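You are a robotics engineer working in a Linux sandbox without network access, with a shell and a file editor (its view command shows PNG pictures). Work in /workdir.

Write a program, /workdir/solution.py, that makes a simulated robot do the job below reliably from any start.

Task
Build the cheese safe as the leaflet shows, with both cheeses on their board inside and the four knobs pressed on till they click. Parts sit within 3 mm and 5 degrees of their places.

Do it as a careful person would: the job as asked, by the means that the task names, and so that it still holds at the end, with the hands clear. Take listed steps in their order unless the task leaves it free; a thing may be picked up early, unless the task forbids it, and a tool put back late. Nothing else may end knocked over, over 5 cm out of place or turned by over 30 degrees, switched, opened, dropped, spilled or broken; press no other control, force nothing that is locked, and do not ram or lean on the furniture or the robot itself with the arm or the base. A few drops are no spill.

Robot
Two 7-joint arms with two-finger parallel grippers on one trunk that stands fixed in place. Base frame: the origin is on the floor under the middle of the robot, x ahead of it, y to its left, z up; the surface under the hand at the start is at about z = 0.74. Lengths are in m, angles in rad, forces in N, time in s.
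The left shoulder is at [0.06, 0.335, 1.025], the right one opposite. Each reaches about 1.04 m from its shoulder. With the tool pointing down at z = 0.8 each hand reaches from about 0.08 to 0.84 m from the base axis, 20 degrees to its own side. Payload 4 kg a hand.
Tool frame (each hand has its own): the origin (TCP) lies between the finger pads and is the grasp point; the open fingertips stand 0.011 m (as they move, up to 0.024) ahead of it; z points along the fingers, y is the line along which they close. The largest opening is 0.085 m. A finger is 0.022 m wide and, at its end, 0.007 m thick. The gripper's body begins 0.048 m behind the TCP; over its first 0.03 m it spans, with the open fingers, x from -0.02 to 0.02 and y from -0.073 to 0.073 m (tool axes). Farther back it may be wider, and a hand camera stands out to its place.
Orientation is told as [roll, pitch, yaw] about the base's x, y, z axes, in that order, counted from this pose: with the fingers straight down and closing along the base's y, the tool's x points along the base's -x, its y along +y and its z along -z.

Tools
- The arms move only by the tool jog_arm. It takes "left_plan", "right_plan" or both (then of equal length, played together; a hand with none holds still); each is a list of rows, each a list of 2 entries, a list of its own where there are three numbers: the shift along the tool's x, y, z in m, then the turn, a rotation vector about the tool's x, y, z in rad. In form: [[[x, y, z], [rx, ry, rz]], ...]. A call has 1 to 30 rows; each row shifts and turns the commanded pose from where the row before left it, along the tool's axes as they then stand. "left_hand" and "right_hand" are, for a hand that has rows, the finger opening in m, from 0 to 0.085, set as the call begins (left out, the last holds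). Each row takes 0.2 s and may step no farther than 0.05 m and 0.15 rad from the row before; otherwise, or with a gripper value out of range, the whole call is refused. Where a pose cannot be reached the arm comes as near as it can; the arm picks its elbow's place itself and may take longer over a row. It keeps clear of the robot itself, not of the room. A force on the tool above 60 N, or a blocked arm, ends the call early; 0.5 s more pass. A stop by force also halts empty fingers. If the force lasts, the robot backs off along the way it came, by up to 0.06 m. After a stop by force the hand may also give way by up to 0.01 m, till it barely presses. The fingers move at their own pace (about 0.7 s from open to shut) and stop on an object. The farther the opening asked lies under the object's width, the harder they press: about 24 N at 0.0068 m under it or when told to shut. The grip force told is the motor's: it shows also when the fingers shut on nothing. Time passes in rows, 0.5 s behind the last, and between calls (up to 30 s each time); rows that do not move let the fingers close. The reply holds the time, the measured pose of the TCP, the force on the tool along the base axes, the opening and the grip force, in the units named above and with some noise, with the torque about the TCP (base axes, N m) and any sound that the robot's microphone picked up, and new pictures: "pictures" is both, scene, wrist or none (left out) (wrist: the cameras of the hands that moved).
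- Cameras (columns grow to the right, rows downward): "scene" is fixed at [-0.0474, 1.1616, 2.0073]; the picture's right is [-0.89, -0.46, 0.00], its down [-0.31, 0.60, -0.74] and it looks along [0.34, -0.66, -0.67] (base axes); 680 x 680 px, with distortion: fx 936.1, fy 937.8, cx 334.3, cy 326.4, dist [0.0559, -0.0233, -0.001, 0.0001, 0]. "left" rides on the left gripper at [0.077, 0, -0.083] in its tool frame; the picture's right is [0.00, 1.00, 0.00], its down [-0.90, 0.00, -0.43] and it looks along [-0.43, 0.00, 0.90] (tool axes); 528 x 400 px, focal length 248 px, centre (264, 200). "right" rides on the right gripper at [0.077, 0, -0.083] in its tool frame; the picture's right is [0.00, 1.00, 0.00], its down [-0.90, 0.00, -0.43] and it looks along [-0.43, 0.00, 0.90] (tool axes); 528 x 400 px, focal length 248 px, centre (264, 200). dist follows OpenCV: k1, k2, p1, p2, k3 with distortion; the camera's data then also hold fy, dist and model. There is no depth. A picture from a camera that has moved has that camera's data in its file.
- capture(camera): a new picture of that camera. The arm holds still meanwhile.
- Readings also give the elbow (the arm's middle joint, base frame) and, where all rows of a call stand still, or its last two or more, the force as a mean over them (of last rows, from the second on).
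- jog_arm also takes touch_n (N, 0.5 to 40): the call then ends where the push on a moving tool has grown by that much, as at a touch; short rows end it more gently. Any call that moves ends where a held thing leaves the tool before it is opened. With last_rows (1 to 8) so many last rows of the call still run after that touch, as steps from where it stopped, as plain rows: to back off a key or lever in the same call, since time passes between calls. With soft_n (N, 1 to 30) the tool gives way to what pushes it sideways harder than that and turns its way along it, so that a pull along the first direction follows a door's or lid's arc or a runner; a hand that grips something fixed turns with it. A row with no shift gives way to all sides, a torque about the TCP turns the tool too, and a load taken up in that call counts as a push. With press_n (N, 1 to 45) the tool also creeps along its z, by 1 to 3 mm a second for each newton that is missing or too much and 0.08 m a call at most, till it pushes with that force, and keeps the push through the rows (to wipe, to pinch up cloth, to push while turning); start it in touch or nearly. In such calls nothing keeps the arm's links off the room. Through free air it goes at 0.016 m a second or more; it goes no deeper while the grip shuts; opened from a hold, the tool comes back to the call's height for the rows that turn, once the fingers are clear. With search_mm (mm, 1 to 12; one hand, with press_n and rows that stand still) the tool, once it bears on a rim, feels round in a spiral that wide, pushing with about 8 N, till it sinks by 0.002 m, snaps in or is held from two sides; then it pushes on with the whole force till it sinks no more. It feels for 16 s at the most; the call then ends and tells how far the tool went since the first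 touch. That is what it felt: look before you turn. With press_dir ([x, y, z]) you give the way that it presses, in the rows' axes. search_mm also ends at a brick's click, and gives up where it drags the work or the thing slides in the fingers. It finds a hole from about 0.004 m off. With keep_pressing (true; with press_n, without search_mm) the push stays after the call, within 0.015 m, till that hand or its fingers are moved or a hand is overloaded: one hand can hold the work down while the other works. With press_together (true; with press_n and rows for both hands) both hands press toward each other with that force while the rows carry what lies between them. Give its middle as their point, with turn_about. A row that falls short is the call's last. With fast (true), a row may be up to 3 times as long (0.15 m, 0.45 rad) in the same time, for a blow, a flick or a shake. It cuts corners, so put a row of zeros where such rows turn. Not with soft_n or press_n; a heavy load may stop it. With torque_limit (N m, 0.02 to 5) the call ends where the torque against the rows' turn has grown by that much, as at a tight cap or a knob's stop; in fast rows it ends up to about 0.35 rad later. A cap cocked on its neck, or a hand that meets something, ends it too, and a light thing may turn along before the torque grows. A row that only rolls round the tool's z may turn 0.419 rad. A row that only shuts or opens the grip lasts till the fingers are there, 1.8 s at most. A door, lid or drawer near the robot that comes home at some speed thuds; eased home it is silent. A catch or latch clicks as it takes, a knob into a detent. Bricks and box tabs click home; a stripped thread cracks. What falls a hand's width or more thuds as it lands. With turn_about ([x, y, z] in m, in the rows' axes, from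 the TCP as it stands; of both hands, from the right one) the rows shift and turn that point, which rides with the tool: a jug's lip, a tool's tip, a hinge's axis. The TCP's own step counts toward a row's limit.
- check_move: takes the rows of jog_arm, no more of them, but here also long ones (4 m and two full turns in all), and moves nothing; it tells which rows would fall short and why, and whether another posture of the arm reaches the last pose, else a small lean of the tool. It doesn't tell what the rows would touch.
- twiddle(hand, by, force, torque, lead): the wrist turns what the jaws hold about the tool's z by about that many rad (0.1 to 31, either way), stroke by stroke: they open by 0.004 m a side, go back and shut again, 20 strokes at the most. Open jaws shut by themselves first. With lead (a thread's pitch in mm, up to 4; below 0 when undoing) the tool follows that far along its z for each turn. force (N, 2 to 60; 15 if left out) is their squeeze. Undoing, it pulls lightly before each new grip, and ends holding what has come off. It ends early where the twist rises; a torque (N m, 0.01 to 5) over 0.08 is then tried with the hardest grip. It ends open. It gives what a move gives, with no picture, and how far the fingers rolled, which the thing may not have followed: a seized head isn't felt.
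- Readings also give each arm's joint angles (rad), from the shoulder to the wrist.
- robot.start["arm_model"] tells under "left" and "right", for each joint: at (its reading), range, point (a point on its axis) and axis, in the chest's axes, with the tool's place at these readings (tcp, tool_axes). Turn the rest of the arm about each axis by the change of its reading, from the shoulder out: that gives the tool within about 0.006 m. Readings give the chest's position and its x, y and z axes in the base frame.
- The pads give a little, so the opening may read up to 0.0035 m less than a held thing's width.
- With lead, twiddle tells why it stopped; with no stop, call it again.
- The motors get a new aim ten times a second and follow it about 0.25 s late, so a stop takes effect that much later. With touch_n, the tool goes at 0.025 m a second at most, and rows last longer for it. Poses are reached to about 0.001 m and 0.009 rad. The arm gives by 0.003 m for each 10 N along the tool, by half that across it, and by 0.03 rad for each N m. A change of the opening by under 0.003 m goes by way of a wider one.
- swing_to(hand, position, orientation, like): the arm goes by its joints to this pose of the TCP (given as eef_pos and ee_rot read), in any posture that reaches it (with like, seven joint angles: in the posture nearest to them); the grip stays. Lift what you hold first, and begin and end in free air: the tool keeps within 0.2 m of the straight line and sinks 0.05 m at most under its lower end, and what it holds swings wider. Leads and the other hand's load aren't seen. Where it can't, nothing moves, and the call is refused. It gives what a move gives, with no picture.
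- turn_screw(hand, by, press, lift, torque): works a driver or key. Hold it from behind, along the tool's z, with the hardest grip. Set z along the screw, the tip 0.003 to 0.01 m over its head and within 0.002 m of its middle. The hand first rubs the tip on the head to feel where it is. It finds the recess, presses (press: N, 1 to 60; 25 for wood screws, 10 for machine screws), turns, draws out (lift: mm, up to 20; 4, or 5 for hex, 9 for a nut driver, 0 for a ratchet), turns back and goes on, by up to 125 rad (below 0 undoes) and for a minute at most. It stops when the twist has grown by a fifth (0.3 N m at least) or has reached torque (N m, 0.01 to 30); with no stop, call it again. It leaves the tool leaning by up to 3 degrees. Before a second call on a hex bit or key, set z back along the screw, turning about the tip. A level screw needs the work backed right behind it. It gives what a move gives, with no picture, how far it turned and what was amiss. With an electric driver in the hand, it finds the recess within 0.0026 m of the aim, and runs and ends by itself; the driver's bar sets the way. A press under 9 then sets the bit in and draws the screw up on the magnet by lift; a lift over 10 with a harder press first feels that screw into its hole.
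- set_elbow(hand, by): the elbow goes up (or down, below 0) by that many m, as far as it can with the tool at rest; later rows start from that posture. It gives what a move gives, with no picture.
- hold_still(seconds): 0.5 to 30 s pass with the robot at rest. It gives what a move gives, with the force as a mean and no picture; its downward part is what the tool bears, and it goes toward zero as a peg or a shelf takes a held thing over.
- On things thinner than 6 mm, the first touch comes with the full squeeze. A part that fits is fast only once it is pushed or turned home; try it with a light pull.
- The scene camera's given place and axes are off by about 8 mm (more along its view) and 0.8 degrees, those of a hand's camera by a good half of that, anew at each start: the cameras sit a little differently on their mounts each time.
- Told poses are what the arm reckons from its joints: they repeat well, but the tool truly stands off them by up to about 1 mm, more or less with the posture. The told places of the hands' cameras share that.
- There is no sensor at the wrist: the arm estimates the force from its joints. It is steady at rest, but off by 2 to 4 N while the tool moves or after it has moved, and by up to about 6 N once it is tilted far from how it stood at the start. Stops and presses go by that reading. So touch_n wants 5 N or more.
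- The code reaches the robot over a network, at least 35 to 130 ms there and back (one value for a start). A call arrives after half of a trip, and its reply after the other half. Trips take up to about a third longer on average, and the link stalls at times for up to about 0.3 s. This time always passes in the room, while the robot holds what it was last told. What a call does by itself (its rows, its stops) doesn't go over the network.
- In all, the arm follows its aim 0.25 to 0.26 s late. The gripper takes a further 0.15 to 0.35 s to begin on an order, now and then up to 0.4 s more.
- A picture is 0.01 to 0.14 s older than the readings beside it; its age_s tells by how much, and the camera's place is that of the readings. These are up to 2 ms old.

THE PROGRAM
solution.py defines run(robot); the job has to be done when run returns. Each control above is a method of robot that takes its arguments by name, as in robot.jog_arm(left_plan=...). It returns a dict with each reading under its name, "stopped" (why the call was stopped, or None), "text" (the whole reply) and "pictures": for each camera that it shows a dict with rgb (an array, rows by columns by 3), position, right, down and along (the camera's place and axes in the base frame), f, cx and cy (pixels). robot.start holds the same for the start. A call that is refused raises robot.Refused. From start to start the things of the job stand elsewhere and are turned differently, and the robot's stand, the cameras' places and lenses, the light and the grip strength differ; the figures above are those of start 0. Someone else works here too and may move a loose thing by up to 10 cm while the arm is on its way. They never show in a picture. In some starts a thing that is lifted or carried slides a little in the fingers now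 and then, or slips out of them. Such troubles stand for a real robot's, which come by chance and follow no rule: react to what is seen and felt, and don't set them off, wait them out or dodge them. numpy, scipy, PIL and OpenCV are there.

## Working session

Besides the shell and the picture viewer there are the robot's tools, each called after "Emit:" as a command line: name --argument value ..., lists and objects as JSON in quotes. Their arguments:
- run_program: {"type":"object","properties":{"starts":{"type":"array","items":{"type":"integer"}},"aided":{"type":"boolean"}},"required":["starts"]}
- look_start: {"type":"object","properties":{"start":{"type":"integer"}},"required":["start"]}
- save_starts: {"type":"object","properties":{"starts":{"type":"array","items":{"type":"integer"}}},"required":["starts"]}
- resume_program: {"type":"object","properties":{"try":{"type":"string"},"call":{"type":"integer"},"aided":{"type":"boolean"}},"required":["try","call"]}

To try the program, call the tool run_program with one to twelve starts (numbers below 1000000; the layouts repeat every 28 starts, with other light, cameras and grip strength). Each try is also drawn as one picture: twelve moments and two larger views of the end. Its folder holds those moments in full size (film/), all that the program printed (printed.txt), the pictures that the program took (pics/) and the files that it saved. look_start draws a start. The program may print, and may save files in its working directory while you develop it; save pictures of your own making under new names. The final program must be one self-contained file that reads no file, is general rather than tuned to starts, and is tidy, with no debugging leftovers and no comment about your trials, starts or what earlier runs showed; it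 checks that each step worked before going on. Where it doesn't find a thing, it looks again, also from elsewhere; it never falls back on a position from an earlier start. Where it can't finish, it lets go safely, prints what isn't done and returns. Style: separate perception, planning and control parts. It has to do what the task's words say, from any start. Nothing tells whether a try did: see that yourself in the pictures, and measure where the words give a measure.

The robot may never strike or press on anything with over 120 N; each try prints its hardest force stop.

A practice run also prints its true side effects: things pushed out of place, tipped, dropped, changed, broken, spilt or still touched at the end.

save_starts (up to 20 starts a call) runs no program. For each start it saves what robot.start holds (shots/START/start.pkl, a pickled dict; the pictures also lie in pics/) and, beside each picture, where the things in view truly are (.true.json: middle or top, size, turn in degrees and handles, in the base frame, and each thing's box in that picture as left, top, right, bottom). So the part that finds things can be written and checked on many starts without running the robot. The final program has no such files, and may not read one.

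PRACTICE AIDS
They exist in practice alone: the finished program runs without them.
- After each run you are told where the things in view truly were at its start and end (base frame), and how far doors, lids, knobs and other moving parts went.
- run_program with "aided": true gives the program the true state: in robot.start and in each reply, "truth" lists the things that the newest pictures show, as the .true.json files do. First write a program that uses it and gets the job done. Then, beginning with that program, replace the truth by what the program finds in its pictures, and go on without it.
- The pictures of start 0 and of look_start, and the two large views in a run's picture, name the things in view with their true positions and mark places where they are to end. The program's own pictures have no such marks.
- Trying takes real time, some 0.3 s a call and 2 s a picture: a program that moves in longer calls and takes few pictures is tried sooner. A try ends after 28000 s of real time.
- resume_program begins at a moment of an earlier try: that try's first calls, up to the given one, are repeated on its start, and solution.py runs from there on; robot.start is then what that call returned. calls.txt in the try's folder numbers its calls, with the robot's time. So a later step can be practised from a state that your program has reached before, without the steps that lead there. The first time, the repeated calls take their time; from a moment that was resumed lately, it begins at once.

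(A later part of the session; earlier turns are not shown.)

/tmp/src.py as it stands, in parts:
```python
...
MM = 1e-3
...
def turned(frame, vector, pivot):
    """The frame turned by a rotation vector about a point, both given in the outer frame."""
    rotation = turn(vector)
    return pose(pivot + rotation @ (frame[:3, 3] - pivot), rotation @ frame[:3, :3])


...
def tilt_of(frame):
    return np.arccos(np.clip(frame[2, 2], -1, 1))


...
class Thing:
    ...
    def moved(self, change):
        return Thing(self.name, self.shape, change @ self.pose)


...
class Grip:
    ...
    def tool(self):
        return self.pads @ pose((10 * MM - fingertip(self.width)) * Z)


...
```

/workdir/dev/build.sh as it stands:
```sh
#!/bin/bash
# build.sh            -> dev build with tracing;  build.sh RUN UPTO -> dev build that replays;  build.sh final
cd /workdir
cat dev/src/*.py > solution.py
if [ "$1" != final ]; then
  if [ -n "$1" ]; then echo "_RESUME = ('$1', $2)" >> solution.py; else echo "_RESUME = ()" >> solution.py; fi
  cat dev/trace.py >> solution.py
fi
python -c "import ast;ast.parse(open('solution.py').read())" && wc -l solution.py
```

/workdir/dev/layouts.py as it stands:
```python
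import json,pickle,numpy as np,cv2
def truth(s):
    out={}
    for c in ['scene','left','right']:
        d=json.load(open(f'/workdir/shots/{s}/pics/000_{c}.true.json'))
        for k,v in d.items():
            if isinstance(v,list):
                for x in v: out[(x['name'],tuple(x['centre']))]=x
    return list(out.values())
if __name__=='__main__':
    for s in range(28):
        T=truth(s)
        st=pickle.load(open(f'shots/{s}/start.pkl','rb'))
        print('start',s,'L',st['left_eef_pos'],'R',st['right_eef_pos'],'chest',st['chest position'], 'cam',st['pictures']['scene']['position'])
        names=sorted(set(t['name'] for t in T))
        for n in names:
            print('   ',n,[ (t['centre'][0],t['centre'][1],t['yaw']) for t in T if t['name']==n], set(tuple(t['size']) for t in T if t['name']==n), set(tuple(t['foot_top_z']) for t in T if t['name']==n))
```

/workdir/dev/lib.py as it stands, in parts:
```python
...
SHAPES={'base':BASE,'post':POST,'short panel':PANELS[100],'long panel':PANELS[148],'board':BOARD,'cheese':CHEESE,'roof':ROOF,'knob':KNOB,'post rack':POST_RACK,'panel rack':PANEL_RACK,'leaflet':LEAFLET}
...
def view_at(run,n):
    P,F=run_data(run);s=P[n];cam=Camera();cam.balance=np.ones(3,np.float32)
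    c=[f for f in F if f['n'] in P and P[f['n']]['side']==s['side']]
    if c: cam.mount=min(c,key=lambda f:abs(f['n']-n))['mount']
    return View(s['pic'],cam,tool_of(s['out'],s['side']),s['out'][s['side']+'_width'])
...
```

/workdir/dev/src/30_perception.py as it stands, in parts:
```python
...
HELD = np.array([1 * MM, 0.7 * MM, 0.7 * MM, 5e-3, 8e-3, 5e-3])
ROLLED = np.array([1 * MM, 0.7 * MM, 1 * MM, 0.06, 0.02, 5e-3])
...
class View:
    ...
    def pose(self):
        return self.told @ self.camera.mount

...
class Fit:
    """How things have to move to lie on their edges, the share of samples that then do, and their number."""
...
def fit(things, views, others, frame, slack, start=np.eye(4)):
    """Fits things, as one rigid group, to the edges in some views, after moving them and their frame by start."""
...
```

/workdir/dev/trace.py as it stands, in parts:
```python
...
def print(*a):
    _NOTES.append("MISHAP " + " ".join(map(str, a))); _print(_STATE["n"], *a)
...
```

```bash
cd /workdir/dev; cat trace.py; cat lib.py; cat ins.sh; cat p1.py; ls . exp; ls ../runs | tail -30; diff -r src src_v2
```

```text
# ---- dev only: logging and replay ----
import pickle as _pickle, os as _os, time as _time, traceback as _traceback
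_NOTES = []; _FITS = []; _STATE = {'n': 0}
class _Trace:
    def __init__(s, robot, replay=None, upto=0):
        s._r = robot; s.Refused = robot.Refused; s.log = []; s.pre = []
        s.start = robot.start
        if replay:
            import sys; sys.path.insert(0, '/workdir/dev')
            from util import load_log
            old = load_log(replay); s.start = old[0][2]; s.pre = [e for e in old[1:] if e[3] <= upto]
        s.n = 0; s.log.append(('start', {}, s._slim(s.start), 0))
    def _slim(s, o):
        if not isinstance(o, dict): return o
        o = dict(o)
        if o.get('pictures'):
            o['pictures'] = {k: {**{a: b for a, b in p.items() if a != 'rgb'}, 'png': cv2.imencode('.png', p['rgb'])[1]} for k, p in o['pictures'].items()}
        return o
    def __getattr__(s, name):
        def call(**kw):
            s.n += 1; _STATE['n'] = s.n
            if s.pre:
                e = s.pre.pop(0); assert e[0] == name, (e[0], name, s.n); o = e[2]
                if isinstance(o, str): s.log.append((name, kw, o, s.n)); raise s.Refused(o)
            else:
                try: o = getattr(s._r, name)(**kw)
                except s.Refused as error:
                    s.log.append((name, kw, str(error), s.n)); _NOTES.append(f'{s.n} REFUSED {error}'); raise
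            s.log.append((name, kw, s._slim(o), s.n))
            side = kw.get('hand') or ('left' if 'left_plan' in kw else 'right')
            extra = {k: v for k, v in kw.items() if not k.endswith('_plan') and k not in ('hand', 'position', 'orientation', 'like', 'press_dir')}
            known = ('time', 'left_', 'right_', 'chest ', 'picture', 'left joints', 'right joints', 'stopped')
            text = [l for l in o['text'].split('\n') if l and not l.startswith(known)]
            _NOTES.append(f"{s.n} {name[:3]} {side[0]} t{o['time']:.0f} r{len(kw.get(side + '_plan', ()))} p{o[side + '_eef_pos']} F{o[side + '_force']} w{o[side + '_width']} g{o[side + '_finger_force']} q3 {o[side + '_joint angles'][2]:.2f} "
                          + ' '.join(f'{k[-5:]}={v:.4g}' if not isinstance(v, str) else v for k, v in extra.items()) + f" {(o['stopped'] or '').replace('the force on the tool changed by as much as was asked', 'TOUCH').split('; the commanded')[0]} {text or ''}")
            if o.get('truth') and o[side + '_finger_force'] > 1 and _STATE.get('held'):
                T = pose(o[side + '_eef_pos'], Rotation.from_euler('xyz', o[side + '_ee_rot']).as_matrix() @ np.diag([-1., 1, -1]))
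                th = _STATE['held']; c = apply(T @ inverse(th.grip.tool), th.thing.shape.centre)
                tr = o['truth']; tr = tr['things'] if isinstance(tr, dict) else tr
                m = [t for t in tr if th.thing.name.split()[-1] in t['name'].split()[-1:]]
                if m:
                    t = min(m, key=lambda t: np.linalg.norm(t['centre'] - c))
                    _NOTES.append(f"     TRUE {(T[:3, :3].T @ (t['centre'] - c) * 1e3).round()} tilt {t['tilt']}")
            return o
        return call
_fit = fit
def fit(things, views, others, frame, slack):
    f = _fit(things, views, others, frame, slack)
    if _STATE['n'] >= 19 and len(views) < 4:
        pack = lambda ts: [(t.name, t.pose.copy()) for t in ts]
        _FITS.append(dict(n=_STATE['n'], things=pack(things), others=pack(others), frame=frame.copy(), slack=slack, change=f.change, support=f.support, mount=views[0].camera.mount))
        local = inverse(frame) @ f.change @ frame
        _NOTES.append(f"     fit {things[0].name}+{len(things) - 1} {f.support:.2f}/{f.samples} d{(local[:3, 3] * 1e3).round(1)} r{(turn_vector(local[:3, :3]) * 1e3).round()}")
    return f
_print = print
def print(*a):
    _NOTES.append("MISHAP " + " ".join(map(str, a))); _print(_STATE["n"], *a)
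_take = Handler.take
def _t(s, plan):
    _STATE['held'] = plan
    _NOTES.append(f"PLAN {plan.thing.name} {plan.arm.side} pitch {np.arcsin(plan.grip.pads[2, 0]) / DEG:.0f} cost {plan.cost:.2f}h{plan.grip.pads[2, 3] * 1e3:.0f}"); return _take(s, plan)
Handler.take = _t
_lower = Handler.lower
def _l(s, plan, seat):
    r = _lower(s, plan, seat); s.carry(); _NOTES.append(f"INSERT {seat.name} off {((s.load.thing.pose[:3, 3] - seat.goal[:3, 3]) / MM).round(1)}"); return r
Handler.lower = _l
_run = run
def run(robot):
    t = _Trace(robot, *_RESUME); t0 = _time.time(); c0 = _time.process_time()
    try: _run(t)
    except Exception: print(_traceback.format_exc())
    finally:
        _pickle.dump(t.log, open('log.pkl', 'wb')); _pickle.dump(_FITS, open('fits.pkl', 'wb'))
        open('notes.txt', 'w').write('\n'.join(_NOTES) + '\n')
        print('calls', t.n, 'real %.0f cpu %.0f' % (_time.time() - t0, _time.process_time() - c0))
import glob,time
from util import *
from layouts import truth
exec(compile(''.join(open(f).read() for f in sorted(glob.glob('/workdir/dev/src/*.py'))),'/tmp/src.py','exec'))
open('/tmp/src.py','w').write(''.join(open(f).read() for f in sorted(glob.glob('/workdir/dev/src/*.py'))))
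RUNS=['010_start35','010_start47','010_start52']+[f'011_start{n}' for n in (29,33,39,43,45,48,51,54)]
def tool_of(o,side): return pose(o[side+'_eef_pos'],Rotation.from_euler('xyz',o[side+'_ee_rot']).as_matrix()@np.diag([-1.,1,-1]))
def views_of(S,cams=None):
    cams=cams or {'left':Camera(),'right':Camera()}
    return [View(s['pic'],cams[s['side']],tool_of(s['out'],s['side']),s['out'][s['side']+'_width']) for s in S],cams
def draw(view,things,others=(),scale=2,crop=None,gamma=0.7):
    im=cv2.resize((255*(view.rgb/255)**gamma).astype(np.uint8),None,fx=scale,fy=scale,interpolation=cv2.INTER_CUBIC)
    e=Edges(view,things,others,3)
    if len(e.points):
        _,tr=e.nearest(np.zeros(len(e.points)),0.8);uv=view.project(e.points)
        for u,t in zip(uv,tr): cv2.circle(im,tuple(np.round(((u+.5)*scale-.5)*16).astype(int).tolist()),12,(0,255,255) if t>.4 else (255,0,255),-1,cv2.LINE_AA,4)
        if crop:
            c=np.clip(((uv.min(0)+uv.max(0))/2).astype(int),crop,view.size-crop);im=im[(c[1]-crop)*scale:(c[1]+crop)*scale,(c[0]-crop)*scale:(c[0]+crop)*scale]
    return im
SHAPES={'base':BASE,'post':POST,'short panel':PANELS[100],'long panel':PANELS[148],'board':BOARD,'cheese':CHEESE,'roof':ROOF,'knob':KNOB,'post rack':POST_RACK,'panel rack':PANEL_RACK,'leaflet':LEAFLET}
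_C={}
def run_data(run):
    if run not in _C: _C[run]=({s['n']:s for s in pics(run)},pickle.load(open(rundir(run)+'/fits.pkl','rb')))
    return _C[run]
def unpack(L): return [Thing(n,SHAPES[n],p.copy()) for n,p in L]
def view_at(run,n):
    P,F=run_data(run);s=P[n];cam=Camera();cam.balance=np.ones(3,np.float32)
    c=[f for f in F if f['n'] in P and P[f['n']]['side']==s['side']]
    if c: cam.mount=min(c,key=lambda f:abs(f['n']-n))['mount']
    return View(s['pic'],cam,tool_of(s['out'],s['side']),s['out'][s['side']+'_width'])
def fits_at(run,n): return [f for f in run_data(run)[1] if f['n']==n]
def overlay(run,n,scale=2,at=None,half=(132,100),dots=True,gamma=.7,only=None):
    v=view_at(run,n);im=cv2.resize((255*(v.rgb/255)**gamma).astype(np.uint8),None,fx=scale,fy=scale,interpolation=cv2.INTER_CUBIC)
    for i,f in enumerate(fits_at(run,n) if dots else []):
        if only is not None and i not in only: continue
        e=Edges(v,[t.moved(f['change']) for t in unpack(f['things'])],unpack(f['others']),3)
        if not len(e.points): continue
        _,tr=e.nearest(np.zeros(len(e.points)),0.8)
        for u,t in zip(v.project(e.points),tr): cv2.circle(im,tuple(np.round(((u+.5)*scale-.5)*16).astype(int).tolist()),14,(0,255,255) if t>.4 else (255,0,255),-1,cv2.LINE_AA,4)
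    if at is not None:
        c=np.clip(np.array(at,int),half,v.size-half);im=im[(c[1]-half[1])*scale:(c[1]+half[1])*scale,(c[0]-half[0])*scale:(c[0]+half[0])*scale]
    return im
#!/bin/bash
# compact summary of insertions in runs
for d in "$@"; do echo "== $d"; python3 - "$d" <<'P'
import sys,re
out=[]
for l in open(f'/workdir/runs/{sys.argv[1]}/notes.txt'):
    l=l.rstrip()
    if l.startswith('PLAN'): w=l.split();out.append('\n'+w[1][:2]+' '+w[-5][0]+w[-3]+':')
    elif l.startswith('INSERT'):
        t=' '+re.sub(r'\s+',' ',l[l.index('['):])
        if out[-1]!=t: out.append(t)
    elif l.startswith('MISHAP'): out.append(' !'+l[7:70])
    else:
        m=re.search(r'F\[.*, (.*?)\] w',l)
        if 'ch_mm' in l: out.append(' S')
        if 'heard' in l: out.append(' <'+re.search(r"heard: ([^']*)",l).group(1)+'>'+l.split()[0])
print(''.join(out).replace('\n',' | '))
P
done
# offline: plan the whole job on the true layouts
from lib import *
import sys,os
NAMES={'cheese safe base':'base','corner post':'post','short gauze panel':'short panel','long gauze panel':'long panel','cheese board':'board','small goat cheese':'cheese','cheese safe roof':'roof','wooden knob':'knob'}
SH={'base':BASE,'post':POST,'short panel':PANELS[100],'long panel':PANELS[148],'board':BOARD,'cheese':CHEESE,'roof':ROOF,'knob':KNOB}
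def bench_of(s):
    B=Bench();B.outline=np.array([[.35,-.9],[1.15,-.9],[1.15,.7],[.35,.7]],np.float32)
    for t in truth(s):
        n=NAMES[t['name']];B.things.append(Thing(n,SH[n],upright(*t['centre'][:2],t['foot_top_z'][0],t['yaw']*DEG)))
    P=B.named('post');c=np.mean([p.centre for p in P],0);d=max((p.centre-c for p in P),key=np.linalg.norm)
    r=Thing('post rack',POST_RACK,upright(*c[:2],.74,np.arctan2(d[1],d[0])));B.things.append(r)
    for p in P:p.holder=r
    P=B.named('short panel','long panel');c=np.mean([p.centre for p in P],0)
    r=Thing('panel rack',PANEL_RACK,upright(*c[:2],.74,yaw_of(P[0].pose)));B.things.append(r)
    for p in P:p.holder=r
    for r in RUNS:
        if int(r.split('start')[1])%28==s:
            T,B.outline=pickle.load(open(f'/tmp/bench_{r}.pkl','rb'))
            B.things=[t for t in B.things if t.name!='knob']+[Thing(n,{'knob':KNOB,'leaflet':LEAFLET}[n],p) for n,p in T if n in('knob','leaflet')]
    return B
class A:
    def __init__(s,st,side):
        s.side=side;s.linkage=Linkage(st['arm_model'][side],pose(st['chest position'],np.array(st['chest axes']).T))
def pitch(g): return np.degrees(np.arcsin(g.pads[2,0]))
if __name__=='__main__':
  for s in map(int,sys.argv[1:]):
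    st=pickle.load(open(f'/workdir/shots/{s}/start.pkl','rb'));arms=[A(st,'left'),A(st,'right')];B=bench_of(s);P=Planner(B);base=B.named('base')[0];out=[];t0=time.time()
    seats=sum(leaflet_steps(base),[])
    for seat in seats:
            if seat is seats[1]:
                sh=P.base_shift(arms,base,seats[1:]);B.move(base,pose(sh));out.append(str((sh[:2]*1e3).round()) if sh.any() else '')
            free=[t for t in B.named(seat.name) if t not in B.family(base)]
            if not free: continue
            T=P.transfer(arms,free,seat)
            if T is None:
                w=P.way_clearing(arms,free,seat,B.named('panel rack','post rack'))
                if w: B.move(w[0],pose(w[1]));out.append(f'[{w[0].name} {(w[1]*1e3).round()}]');T=P.transfer(arms,free,seat)
            if T is None:
                out.append(seat.name[:2]+':NONE');th=free[0]
            else:
                th=T.thing;L=T.arm.linkage;a=L.eased(shifted(th.pose@T.grip.tool,P.DRAW*Z));b=shifted(seat.goal@T.likeness@T.grip.tool,seat.hover*Z)
                r=P.route(L,L.posture(a),a,b,T.grip.width,Load(th,inverse(T.grip.tool),0))
                out.append(f'{seat.name[0]}{T.arm.side[0]}{pitch(T.grip):.0f}'+('s' if T.grip.pads[2,3]>HANDLING[seat.name].heights[0]*MM+1e-4 else '')+(f'({T.cost:.1f})' if T.cost>.8 else '')+('' if r else '!R'))
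            th.pose=seat.goal;th.holder=base;seat.part=th
    print(s,' '.join(out),f'{time.time()-t0:.0f}s',flush=True)
.:
a.png
b.png
build.sh
c2.py
cal0.pkl
colours.py
exp
fitdev.py
h1.py
h2.py
ins.sh
layouts.png
layouts.py
lib.py
m1.py
m2.py
m3.py
m4.py
m5.py
p1.py
plot_layouts.py
reach.py
sf.py
sheet0.png
sheet12.png
sheet18.png
sheet24.png
sheet6.png
slips.py
src
src_v2
t1.py
t2.py
t3.py
t4.py
trace.py
util.py
v1_dev.py
x.py

exp:
base.py
e1.py
e2.py
e3.py
e4.py
e5.py
pinch.py
pinch2.py
pinch3.py
slip.py
survey.py
012_start33
012_start39
013_start0
013_start33
013_start39
014_start0
014_start33
014_start39
015_start0
016_start57
016_start75
016_start80
017_start57
017_start64
017_start71
017_start74
017_start75
017_start80
018_start57
018_start71
018_start74
018_start75
018_start80
019_start71
019_start75
020_start39
020_start74
021_start39
022_start39
023_start39
diff -r src/30_perception.py src_v2/30_perception.py
187,188d186
<         rarity = 1 / np.maximum(np.sum(np.abs(along @ along.T) > 0.87, axis=1), 8)
<         self.weights = rarity * len(rarity) / max(rarity.sum(), 1e-9)
230c228
<         score = score + edge.weights @ np.take_along_axis(chance, np.clip(index, 0, len(edge.offsets) - 1), axis=1)
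---
>         score = score + np.take_along_axis(chance, np.clip(index, 0, len(edge.offsets) - 1), axis=1).sum(axis=0)
263,265c261,263
< def fit(things, views, others, frame, slack, start=np.eye(4)):
<     """Fits things, as one rigid group, to the edges in some views, after moving them and their frame by start."""
<     drift, change = np.zeros(6), start
---
> def fit(things, views, others, frame, slack):
>     """Fits things, as one rigid group, to the edges in some views."""
>     drift, change = np.zeros(6), np.eye(4)
270c268
<             scale = view.focal / np.linalg.norm(moved[0].centre - view.eye)
---
>             scale = view.focal / np.linalg.norm(things[0].centre - view.eye)
279,280c277,278
<     support = sum(edge.weights @ edge.nearest(jacobian @ step, 0.8)[1] for edge, jacobian in zip(edges, jacobians))
<     return Fit(change, support / samples, samples)
---
>     support = sum(edge.nearest(jacobian @ step, 0.8)[1].sum() for edge, jacobian in zip(edges, jacobians)) / samples
>     return Fit(change, support, samples)
```

```bash
cd /workdir; cp dev/src_v2/30_perception.py dev/src/30_perception.py; dev/build.sh final; ls runs/018_start57 runs/018_start57/film | head -40; cat dev/util.py dev/layouts.py dev/slips.py
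```

```text
1668 solution.py
runs/018_start57:
calls.txt
film
film.png
fits.pkl
log.pkl
notes.txt
pics
printed.txt
solution.py

runs/018_start57/film:
00_0s.png
01_34s.png
02_73s.png
03_116s.png
04_150s.png
05_188s.png
06_247s.png
07_308s.png
08_390s.png
09_459s.png
10_574s.png
11_681s.png
import pickle,numpy as np,cv2
def shots(run):
    L=pickle.load(open(f'/workdir/runs/{run}/log.pkl','rb'));out=[]
    for e in L:
        for k,p in (e['out'].get('pictures') or {}).items():
            out.append(dict(tag=e['tag'],side=k,pic=p,out=e['out']))
    return out
def show(ims,name='a',cols=2,scale=1,gamma=0.8,labels=None):
    o=[]
    for i,im in enumerate(ims):
        im=(255*(im/255.)**gamma).astype(np.uint8)
        im=cv2.resize(np.ascontiguousarray(im[...,::-1]),None,fx=scale,fy=scale,interpolation=cv2.INTER_CUBIC)
        cv2.putText(im,str(labels[i] if labels is not None else i),(4,18),0,0.6,(0,0,255),2);o.append(im)
    H=max(x.shape[0] for x in o);W=max(x.shape[1] for x in o)
    o=[cv2.copyMakeBorder(x,0,H-x.shape[0],0,W-x.shape[1],0) for x in o]
    while len(o)%cols:o.append(o[0]*0)
    cv2.imwrite(f'/workdir/dev/{name}.png',np.vstack([np.hstack(o[i:i+cols]) for i in range(0,len(o),cols)]))
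import glob
def rundir(run):
    return glob.glob(f'/workdir/runs/{int(run):03d}_*')[0] if str(run).isdigit() else f'/workdir/runs/{run}'
def load_log(run):
    L=pickle.load(open(rundir(run)+'/log.pkl','rb'))
    for e in L:
        if isinstance(e[2],dict):
            for p in (e[2].get('pictures') or {}).values():
                if 'png' in p: p['rgb']=cv2.imdecode(p.pop('png'),1)
    return L
def pics(run):
    return [dict(n=e[3],side=k,pic=p,out=e[2]) for e in load_log(run)[1:] if isinstance(e[2],dict) for k,p in (e[2].get('pictures') or {}).items()]
import json,pickle,numpy as np,cv2
def truth(s):
    out={}
    for c in ['scene','left','right']:
        d=json.load(open(f'/workdir/shots/{s}/pics/000_{c}.true.json'))
        for k,v in d.items():
            if isinstance(v,list):
                for x in v: out[(x['name'],tuple(x['centre']))]=x
    return list(out.values())
if __name__=='__main__':
    for s in range(28):
        T=truth(s)
        st=pickle.load(open(f'shots/{s}/start.pkl','rb'))
        print('start',s,'L',st['left_eef_pos'],'R',st['right_eef_pos'],'chest',st['chest position'], 'cam',st['pictures']['scene']['position'])
        names=sorted(set(t['name'] for t in T))
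        for n in names:
            print('   ',n,[ (t['centre'][0],t['centre'][1],t['yaw']) for t in T if t['name']==n], set(tuple(t['size']) for t in T if t['name']==n), set(tuple(t['foot_top_z']) for t in T if t['name']==n))
# slides per pick, from the TRUE lines of aided runs
import sys,re,glob
import numpy as np
for d in sum([sorted(glob.glob(f'/workdir/runs/{a}*')) for a in sys.argv[1:]],[]):
    out=[];last=None;n=0;picks=0;name=''
    for l in open(d+'/notes.txt'):
        if l.startswith('PLAN'): name=l.split()[1];last=None;picks+=1;live=True
        elif l.startswith('INSERT'): live=False
        elif l[0].isdigit():
            n=l.split()[0];line=l
            if 'thud' in l: out.append(f'thud@{n}')
        elif l.startswith('MISHAP') and ('fell' in l or 'slipped' in l): out.append(f'{name}@{n} DROP')
        elif 'TRUE' in l and picks and live:
            v=np.array(re.findall(r'-?\d+\.?\d*',l),float)
            if last is not None and (np.abs(v[:3]-last[:3]).max()>2) and np.abs(v[:3]).max()<60: out.append(f'{name}@{n}[{line.split()[4]}] {v[:3].astype(int).tolist()} t{v[3]:.0f}')
            last=v
    print(d.split('/')[-1],picks,'picks:',' | '.join(out[:14]))
```

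View /workdir/start0/pics/000_scene.png

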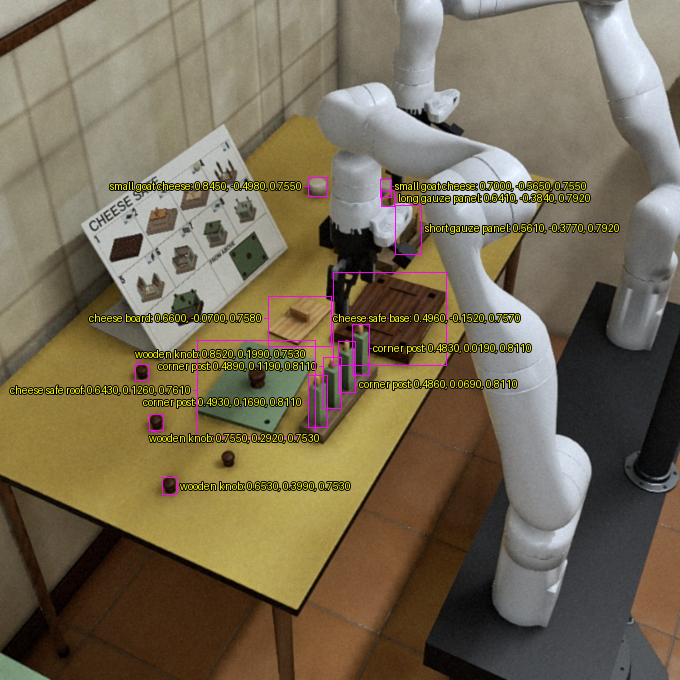

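```bash
cd /workdir/dev; cat h1.py h2.py; ls -la /tmp/held.pkl /tmp/bench_* | head -20; cat exp/pinch3.py
```

```text
# held-thing pictures with truth, from aided runs
from lib import *
def held_cases(run):
    P,F=run_data(run);out=[];seen=set();pads=None
    notes=open(rundir(run)+'/notes.txt').read().split('\n')
    for f in F:
        n=f['n']
        if n in seen or n not in P or len(f['things'])!=1 or len(f['others']): continue
        s=P[n];o=s['out']
        if o[s['side']+'_finger_force']<1 or not o.get('truth'): continue
        seen.add(n);name,p=f['things'][0];th=Thing(name,SHAPES[name],p.copy())
        tr=o['truth'];tr=tr['things'] if isinstance(tr,dict) else tr
        m=[t for t in tr if name.split()[-1]==t['name'].split()[-1]]
        if not m: continue
        t=min(m,key=lambda t:np.linalg.norm(t['centre']-th.centre))
        if np.linalg.norm(t['centre']-th.centre)>0.05: continue
        out.append(dict(run=run,n=n,name=name,pose=p,pads=f['frame'],centre=np.array(t['centre']),tilt=t['tilt'],view=view_at(run,n)))
    return out
if __name__=='__main__':
    C=sum([held_cases(f'018_start{s}') for s in (57,71,74,75,80)],[])
    pickle.dump([{k:v for k,v in c.items() if k!='view'} for c in C],open('/tmp/held.pkl','wb'))
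    import collections;print(collections.Counter(c['name'] for c in C))
from lib import *
import sys
C=pickle.load(open('/tmp/held.pkl','rb'));names=sys.argv[1].split(',');SL=np.array([3*MM,.7*MM,3*MM,8e-3,.05,5e-3])
def err(c,th,f):
    t=th.moved(f.change);e=c['view'].tool[:3,:3].T@(t.centre-c['centre'])*1e3
    return f"{f.support:.2f}/{f.samples} [{e[0]:5.1f} {e[2]:5.1f} t{np.degrees(tilt_of(t.pose))-c['tilt']:5.1f}]"
last=None
for c in C:
    v=c['view']=view_at(c['run'],c['n'])
    if last is None or last['run']!=c['run'] or last['name']!=c['name'] or c['n']-last['n']>9 or (c['n']-last['n']>4 and c['tilt']<2): hold=inverse(v.tool)@c['pose']
    last=c
    if c['name'].split()[0] not in names: continue
    th=Thing(c['name'],SHAPES[c['name']],v.tool@hold);pads=c['pads'];t0=time.time()
    firm=fit([th],[v],[],pads,ROLLED if c['name']=='knob' else HELD)
    R=[]
    for sink in (2,10,18,26):
        for a in np.arange(-3,4)*.14:
            st=turned(pose(-sink*MM*Z),a*pads[:3,1],pads[:3,3]);R.append(fit([th],[v],[],inverse(st)@pads,SL,st))
    R.sort(key=lambda f:-f.support*(f.samples>=25))
    far=[f for f in R if np.abs(apply(f.change,th.skin)-apply(R[0].change,th.skin)).max()>4*MM]
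    print(c['run'][9:],c['n'],c['name'][:5],'firm',err(c,th,firm),'best',err(c,th,R[0]),'next',err(c,th,far[0]),f'{time.time()-t0:.1f}s')
-rw-r--r-- 1 agent agent  3587 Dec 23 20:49 /tmp/bench_010_start35.pkl
-rw-r--r-- 1 agent agent  3587 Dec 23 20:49 /tmp/bench_010_start47.pkl
-rw-r--r-- 1 agent agent  3587 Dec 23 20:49 /tmp/bench_010_start52.pkl
-rw-r--r-- 1 agent agent  3587 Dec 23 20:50 /tmp/bench_011_start29.pkl
-rw-r--r-- 1 agent agent  3587 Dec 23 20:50 /tmp/bench_011_start33.pkl
-rw-r--r-- 1 agent agent  3587 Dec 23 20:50 /tmp/bench_011_start39.pkl
-rw-r--r-- 1 agent agent  3587 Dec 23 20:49 /tmp/bench_011_start43.pkl
-rw-r--r-- 1 agent agent  3587 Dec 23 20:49 /tmp/bench_011_start45.pkl
-rw-r--r-- 1 agent agent  3587 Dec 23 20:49 /tmp/bench_011_start48.pkl
-rw-r--r-- 1 agent agent  3587 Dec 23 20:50 /tmp/bench_011_start51.pkl
-rw-r--r-- 1 agent agent  3587 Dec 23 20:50 /tmp/bench_011_start54.pkl
-rw-r--r-- 1 agent agent 66504 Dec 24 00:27 /tmp/held.pkl

def run(robot):
    st = pickle.load(open('/workdir/shots/11/start.pkl', 'rb'))
    class R:
        Refused = robot.Refused; start = {**st, **robot.start}; last = robot.start
        def jog_arm(s, **k): s.last = robot.jog_arm(**k); return s.last
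    r = R(); arm = Arm(r, 'right'); H = 0.7405
    def truth():
        tr = r.last['truth']; tr = tr['things'] if isinstance(tr, dict) else tr
        return min((t for t in tr if 'long' in t['name']), key=lambda t: t['centre'][1])
    def say(s): t = truth(); print(s, f"z {arm.tool[2, 3]:.4f} w{arm.opening} g{arm.squeeze} F{arm.force}", t['centre'], t['yaw'], t['tilt'], t['foot_top_z'][0], arm.stopped or '')
    roll = 9
    t = truth(); c = np.array(t['centre']); yaw = (t['yaw'] % 180) * DEG; axis = turn(yaw * Z) @ X
    far = c + 0.038 * (turn(yaw * Z) @ -Y)
    def down(z):
        tip = np.array([far[0], far[1], H + z]); return turned(hand_pose(tip + 0.0239 * Z, yaw), roll * DEG * axis, tip)
    arm.follow(down(0.02), opening=0.018, look=True); arm.follow(down(0.007)); arm.follow(down(-0.004), touch_n=5, rest=3); say('touch')
    arm.follow(opening=0, rest=6); say('shut')
    arm.follow(shifted(arm.aim, 0.02 * Z), pace=0.005); arm.follow(shifted(arm.aim, 0.11 * Z), look=True); say('lift')
    arm.follow(turned(arm.aim, -np.pi / 2 * axis, arm.aim[:3, 3]), look=True); say('rolled'); print(arm.angles)
    arm.follow(shifted(arm.aim, (0.743 - truth()['foot_top_z'][0]) * Z), pace=0.01, look=True); say('low')
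    arm.follow(shifted(arm.aim, (0.74 - truth()['foot_top_z'][0]) * Z), rest=2); say('down')
    arm.follow(opening=0.02, rest=5); say('open')
    arm.follow(arm.aim @ pose(-0.04 * Z), pace=0.01, look=True); say('back')
    arm.follow(shifted(arm.aim, 0.1 * Z), look=True); say('up')
import pickle
```

```bash
cd /workdir/dev; cat > h3.py <<'E'
# multi-start in-hand fit, with the belief offset by a fake slide
from lib import *
import sys
C=pickle.load(open('/tmp/held.pkl','rb'));names=sys.argv[1].split(',');SL=np.array([3*MM,.7*MM,3*MM,8e-3,.05,5e-3])
rng=np.random.default_rng(0)
def err(c,th,f):
    t=th.moved(f.change);e=c['view'].tool[:3,:3].T@(t.centre-c['centre'])*1e3
    return f"{f.support:.2f}/{f.samples}[{e[0]:4.1f} {e[2]:4.1f} t{np.degrees(tilt_of(t.pose))-c['tilt']:4.1f}]"
def multi(th,v,pads):
    R=[]
    for sink in (2,10,18,26):
        for a in (-.15,0,.15):
            st=turned(pose(-sink*MM*Z),a*pads[:3,1],pads[:3,3]);f=fit([th.moved(st)],[v],[],pads,SL);R.append(Fit(f.change@st,f.support,f.samples))
    return max(R,key=lambda f:f.support*(f.samples>=25))
for c in [c for c in C if c['name'].split()[0] in names][::int(sys.argv[2])]:
    v=c['view']=view_at(c['run'],c['n']);th=Thing(c['name'],SHAPES[c['name']],c['pose']);pads=c['pads'];S=ROLLED if c['name']=='knob' else HELD
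    out=[c['run'][9:],c['n'],c['name'][:4],err(c,th,fit([th],[v],[],pads,S)),err(c,th,multi(th,v,pads))]
    s=rng.uniform(3,9 if c['name'] in('knob','cheese') else 20);a=rng.uniform(-.15,.15)*rng.integers(2)
    t2=th.moved(turned(pose(s*MM*Z),a*pads[:3,1],pads[:3,3]))
    out+=[f'| {s:.0f} {a:.2f}',err(c,t2,fit([t2],[v],[],pads,S))[:4],err(c,t2,multi(t2,v,pads))];print(*out)
E
export OMP_NUM_THREADS=1; time python h3.py post 3; python h3.py knob,cheese,board,roof 5
```

```text
57 79 post 0.78/76[ 1.1 -0.4 t 0.3] 0.77/76[ 1.1 -0.5 t 0.3] | 14 -0.00 0.35 0.78/75[ 0.9 -0.2 t 0.2]
57 94 post 0.78/76[ 0.1 -0.6 t 0.3] 0.74/78[-0.4  0.0 t 0.6] | 3 0.00 0.73 0.78/76[ 0.0 -0.6 t 0.4]
57 119 post 0.69/132[-0.6 -0.2 t 0.3] 0.69/132[-0.8  0.1 t 0.4] | 19 0.03 0.41 0.68/132[-0.7 -0.1 t 0.4]
71 73 post 0.71/76[-1.5  0.9 t-0.9] 0.71/76[-1.5  1.0 t-0.8] | 12 0.13 0.38 0.71/76[-1.3  0.8 t-0.9]
71 101 post 0.30/98[-5.7 -18.2 t-18.9] 0.54/90[ 1.2  1.4 t-3.7] | 17 -0.00 0.30 0.69/87[ 0.8 -1.8 t-1.8]
71 114 post 0.55/90[-0.1  4.0 t-4.7] 0.82/86[-2.1  0.6 t 0.4] | 4 0.07 0.75 0.80/86[-2.1  0.6 t 0.5]
74 72 post 0.71/77[ 1.3 -1.0 t 0.6] 0.72/77[ 1.5 -1.2 t 0.6] | 6 0.00 0.47 0.73/78[ 1.9 -1.8 t 0.4]
74 89 post 0.77/81[-0.6 -0.3 t 0.3] 0.77/77[-1.0  0.2 t 0.4] | 8 -0.02 0.47 0.77/77[-1.0  0.2 t 0.4]
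74 118 post 0.76/120[-0.0 -0.4 t 0.3] 0.77/120[-0.4  0.1 t 0.5] | 3 -0.00 0.59 0.77/120[-0.7  0.7 t 0.6]
75 86 post 0.71/78[ 0.0 -1.9 t 0.1] 0.69/76[-0.4 -1.4 t 0.1] | 14 0.03 0.41 0.71/78[-0.0 -1.9 t 0.2]
75 111 post 0.59/119[ 1.1 -2.1 t-0.8] 0.68/120[-0.1 -0.1 t 0.1] | 10 0.15 0.36 0.68/120[-0.3  0.2 t 0.2]
75 124 post 0.60/119[-0.6 -0.3 t 0.2] 0.61/119[-1.3  0.8 t 0.6] | 15 0.05 0.43 0.61/119[-0.7 -0.1 t 0.3]
80 99 post 0.77/77[-0.5  0.1 t 0.4] 0.77/77[-0.6  0.3 t 0.4] | 15 -0.03 0.39 0.78/76[-0.5  0.2 t 0.4]
80 112 post 0.76/119[-0.8  0.2 t 0.3] 0.76/119[-1.0  0.4 t 0.4] | 15 0.00 0.48 0.76/119[-1.1  0.5 t 0.5]
57 26 boar 0.81/67[-0.1 -0.7 t 0.3] 0.82/67[ 0.1 -1.4 t 1.2] | 14 -0.00 0.33 0.82/67[ 0.1 -1.3 t 1.2]
57 66 chee 0.61/63[ 0.4  0.8 t 0.2] 0.61/60[ 0.3  0.8 t 0.3] | 3 0.00 0.58 0.60/60[ 0.4  0.8 t 0.4]
57 234 knob 0.76/48[-1.0 -0.2 t 0.1] 0.91/49[ 1.3 -2.2 t 6.6] | 8 0.03 0.18 0.90/47[ 1.5 -2.5 t 6.7]
71 27 boar 0.93/77[-0.5 -0.8 t 0.1] 0.93/79[-0.5 -0.8 t 0.1] | 12 0.13 0.28 0.93/77[-0.5 -0.8 t 0.2]
74 26 boar 0.83/74[ 0.1 -2.0 t 0.1] 0.85/74[ 0.2 -2.2 t 0.2] | 17 -0.00 0.30 0.84/74[ 0.2 -2.2 t 0.5]
74 58 chee 0.73/49[-0.8 -0.0 t 0.2] 0.73/54[-1.3  0.2 t 6.8] | 3 0.07 0.69 0.74/52[-1.0  0.1 t 3.6]
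74 229 knob 0.89/39[-0.1  0.1 t 1.1] 0.90/34[ 1.5 -1.6 t 4.5] | 4 0.00 0.82 0.92/37[ 1.2 -1.4 t 3.0]
74 254 knob 0.77/47[-1.2  0.4 t 0.4] 0.87/44[ 0.2 -1.0 t 4.8] | 5 -0.02 0.84 0.87/45[ 0.5 -1.4 t 5.5]
75 71 chee 0.71/30[ 0.1 -0.3 t 0.1] 0.74/29[-0.3  0.3 t 0.4] | 3 -0.00 0.57 0.74/31[-0.5  0.5 t 0.2]
75 254 knob 0.85/44[-0.0 -0.3 t-0.2] 0.90/40[ 0.8 -1.3 t 3.2] | 7 0.03 0.49 0.88/44[ 0.5 -1.0 t 0.8]
75 290 knob 0.73/37[-0.2 -0.8 t 0.3] 0.73/37[-0.2 -0.8 t 0.9] | 5 0.15 0.51 0.77/32[ 0.4 -1.6 t 1.7]
80 28 boar 0.85/66[-0.0 -0.6 t-1.0] 0.86/66[-0.0 -0.7 t-0.9] | 15 0.05 0.32 0.87/66[-0.0 -0.8 t-0.8]
80 199 roof 0.72/144[-1.0 -1.5 t 0.4] 0.73/143[-1.0 -1.6 t 0.4] | 15 -0.03 0.26 0.73/144[-1.1 -1.6 t 0.5]
80 263 knob 0.59/38[-0.1 -0.2 t 0.1] 0.64/33[ 0.2 -0.7 t-1.0] | 7 0.00 0.60 0.65/32[ 1.6 -2.2 t 1.1]
real	0m9.719s
user	0m8.774s
sys	0m0.655s
```

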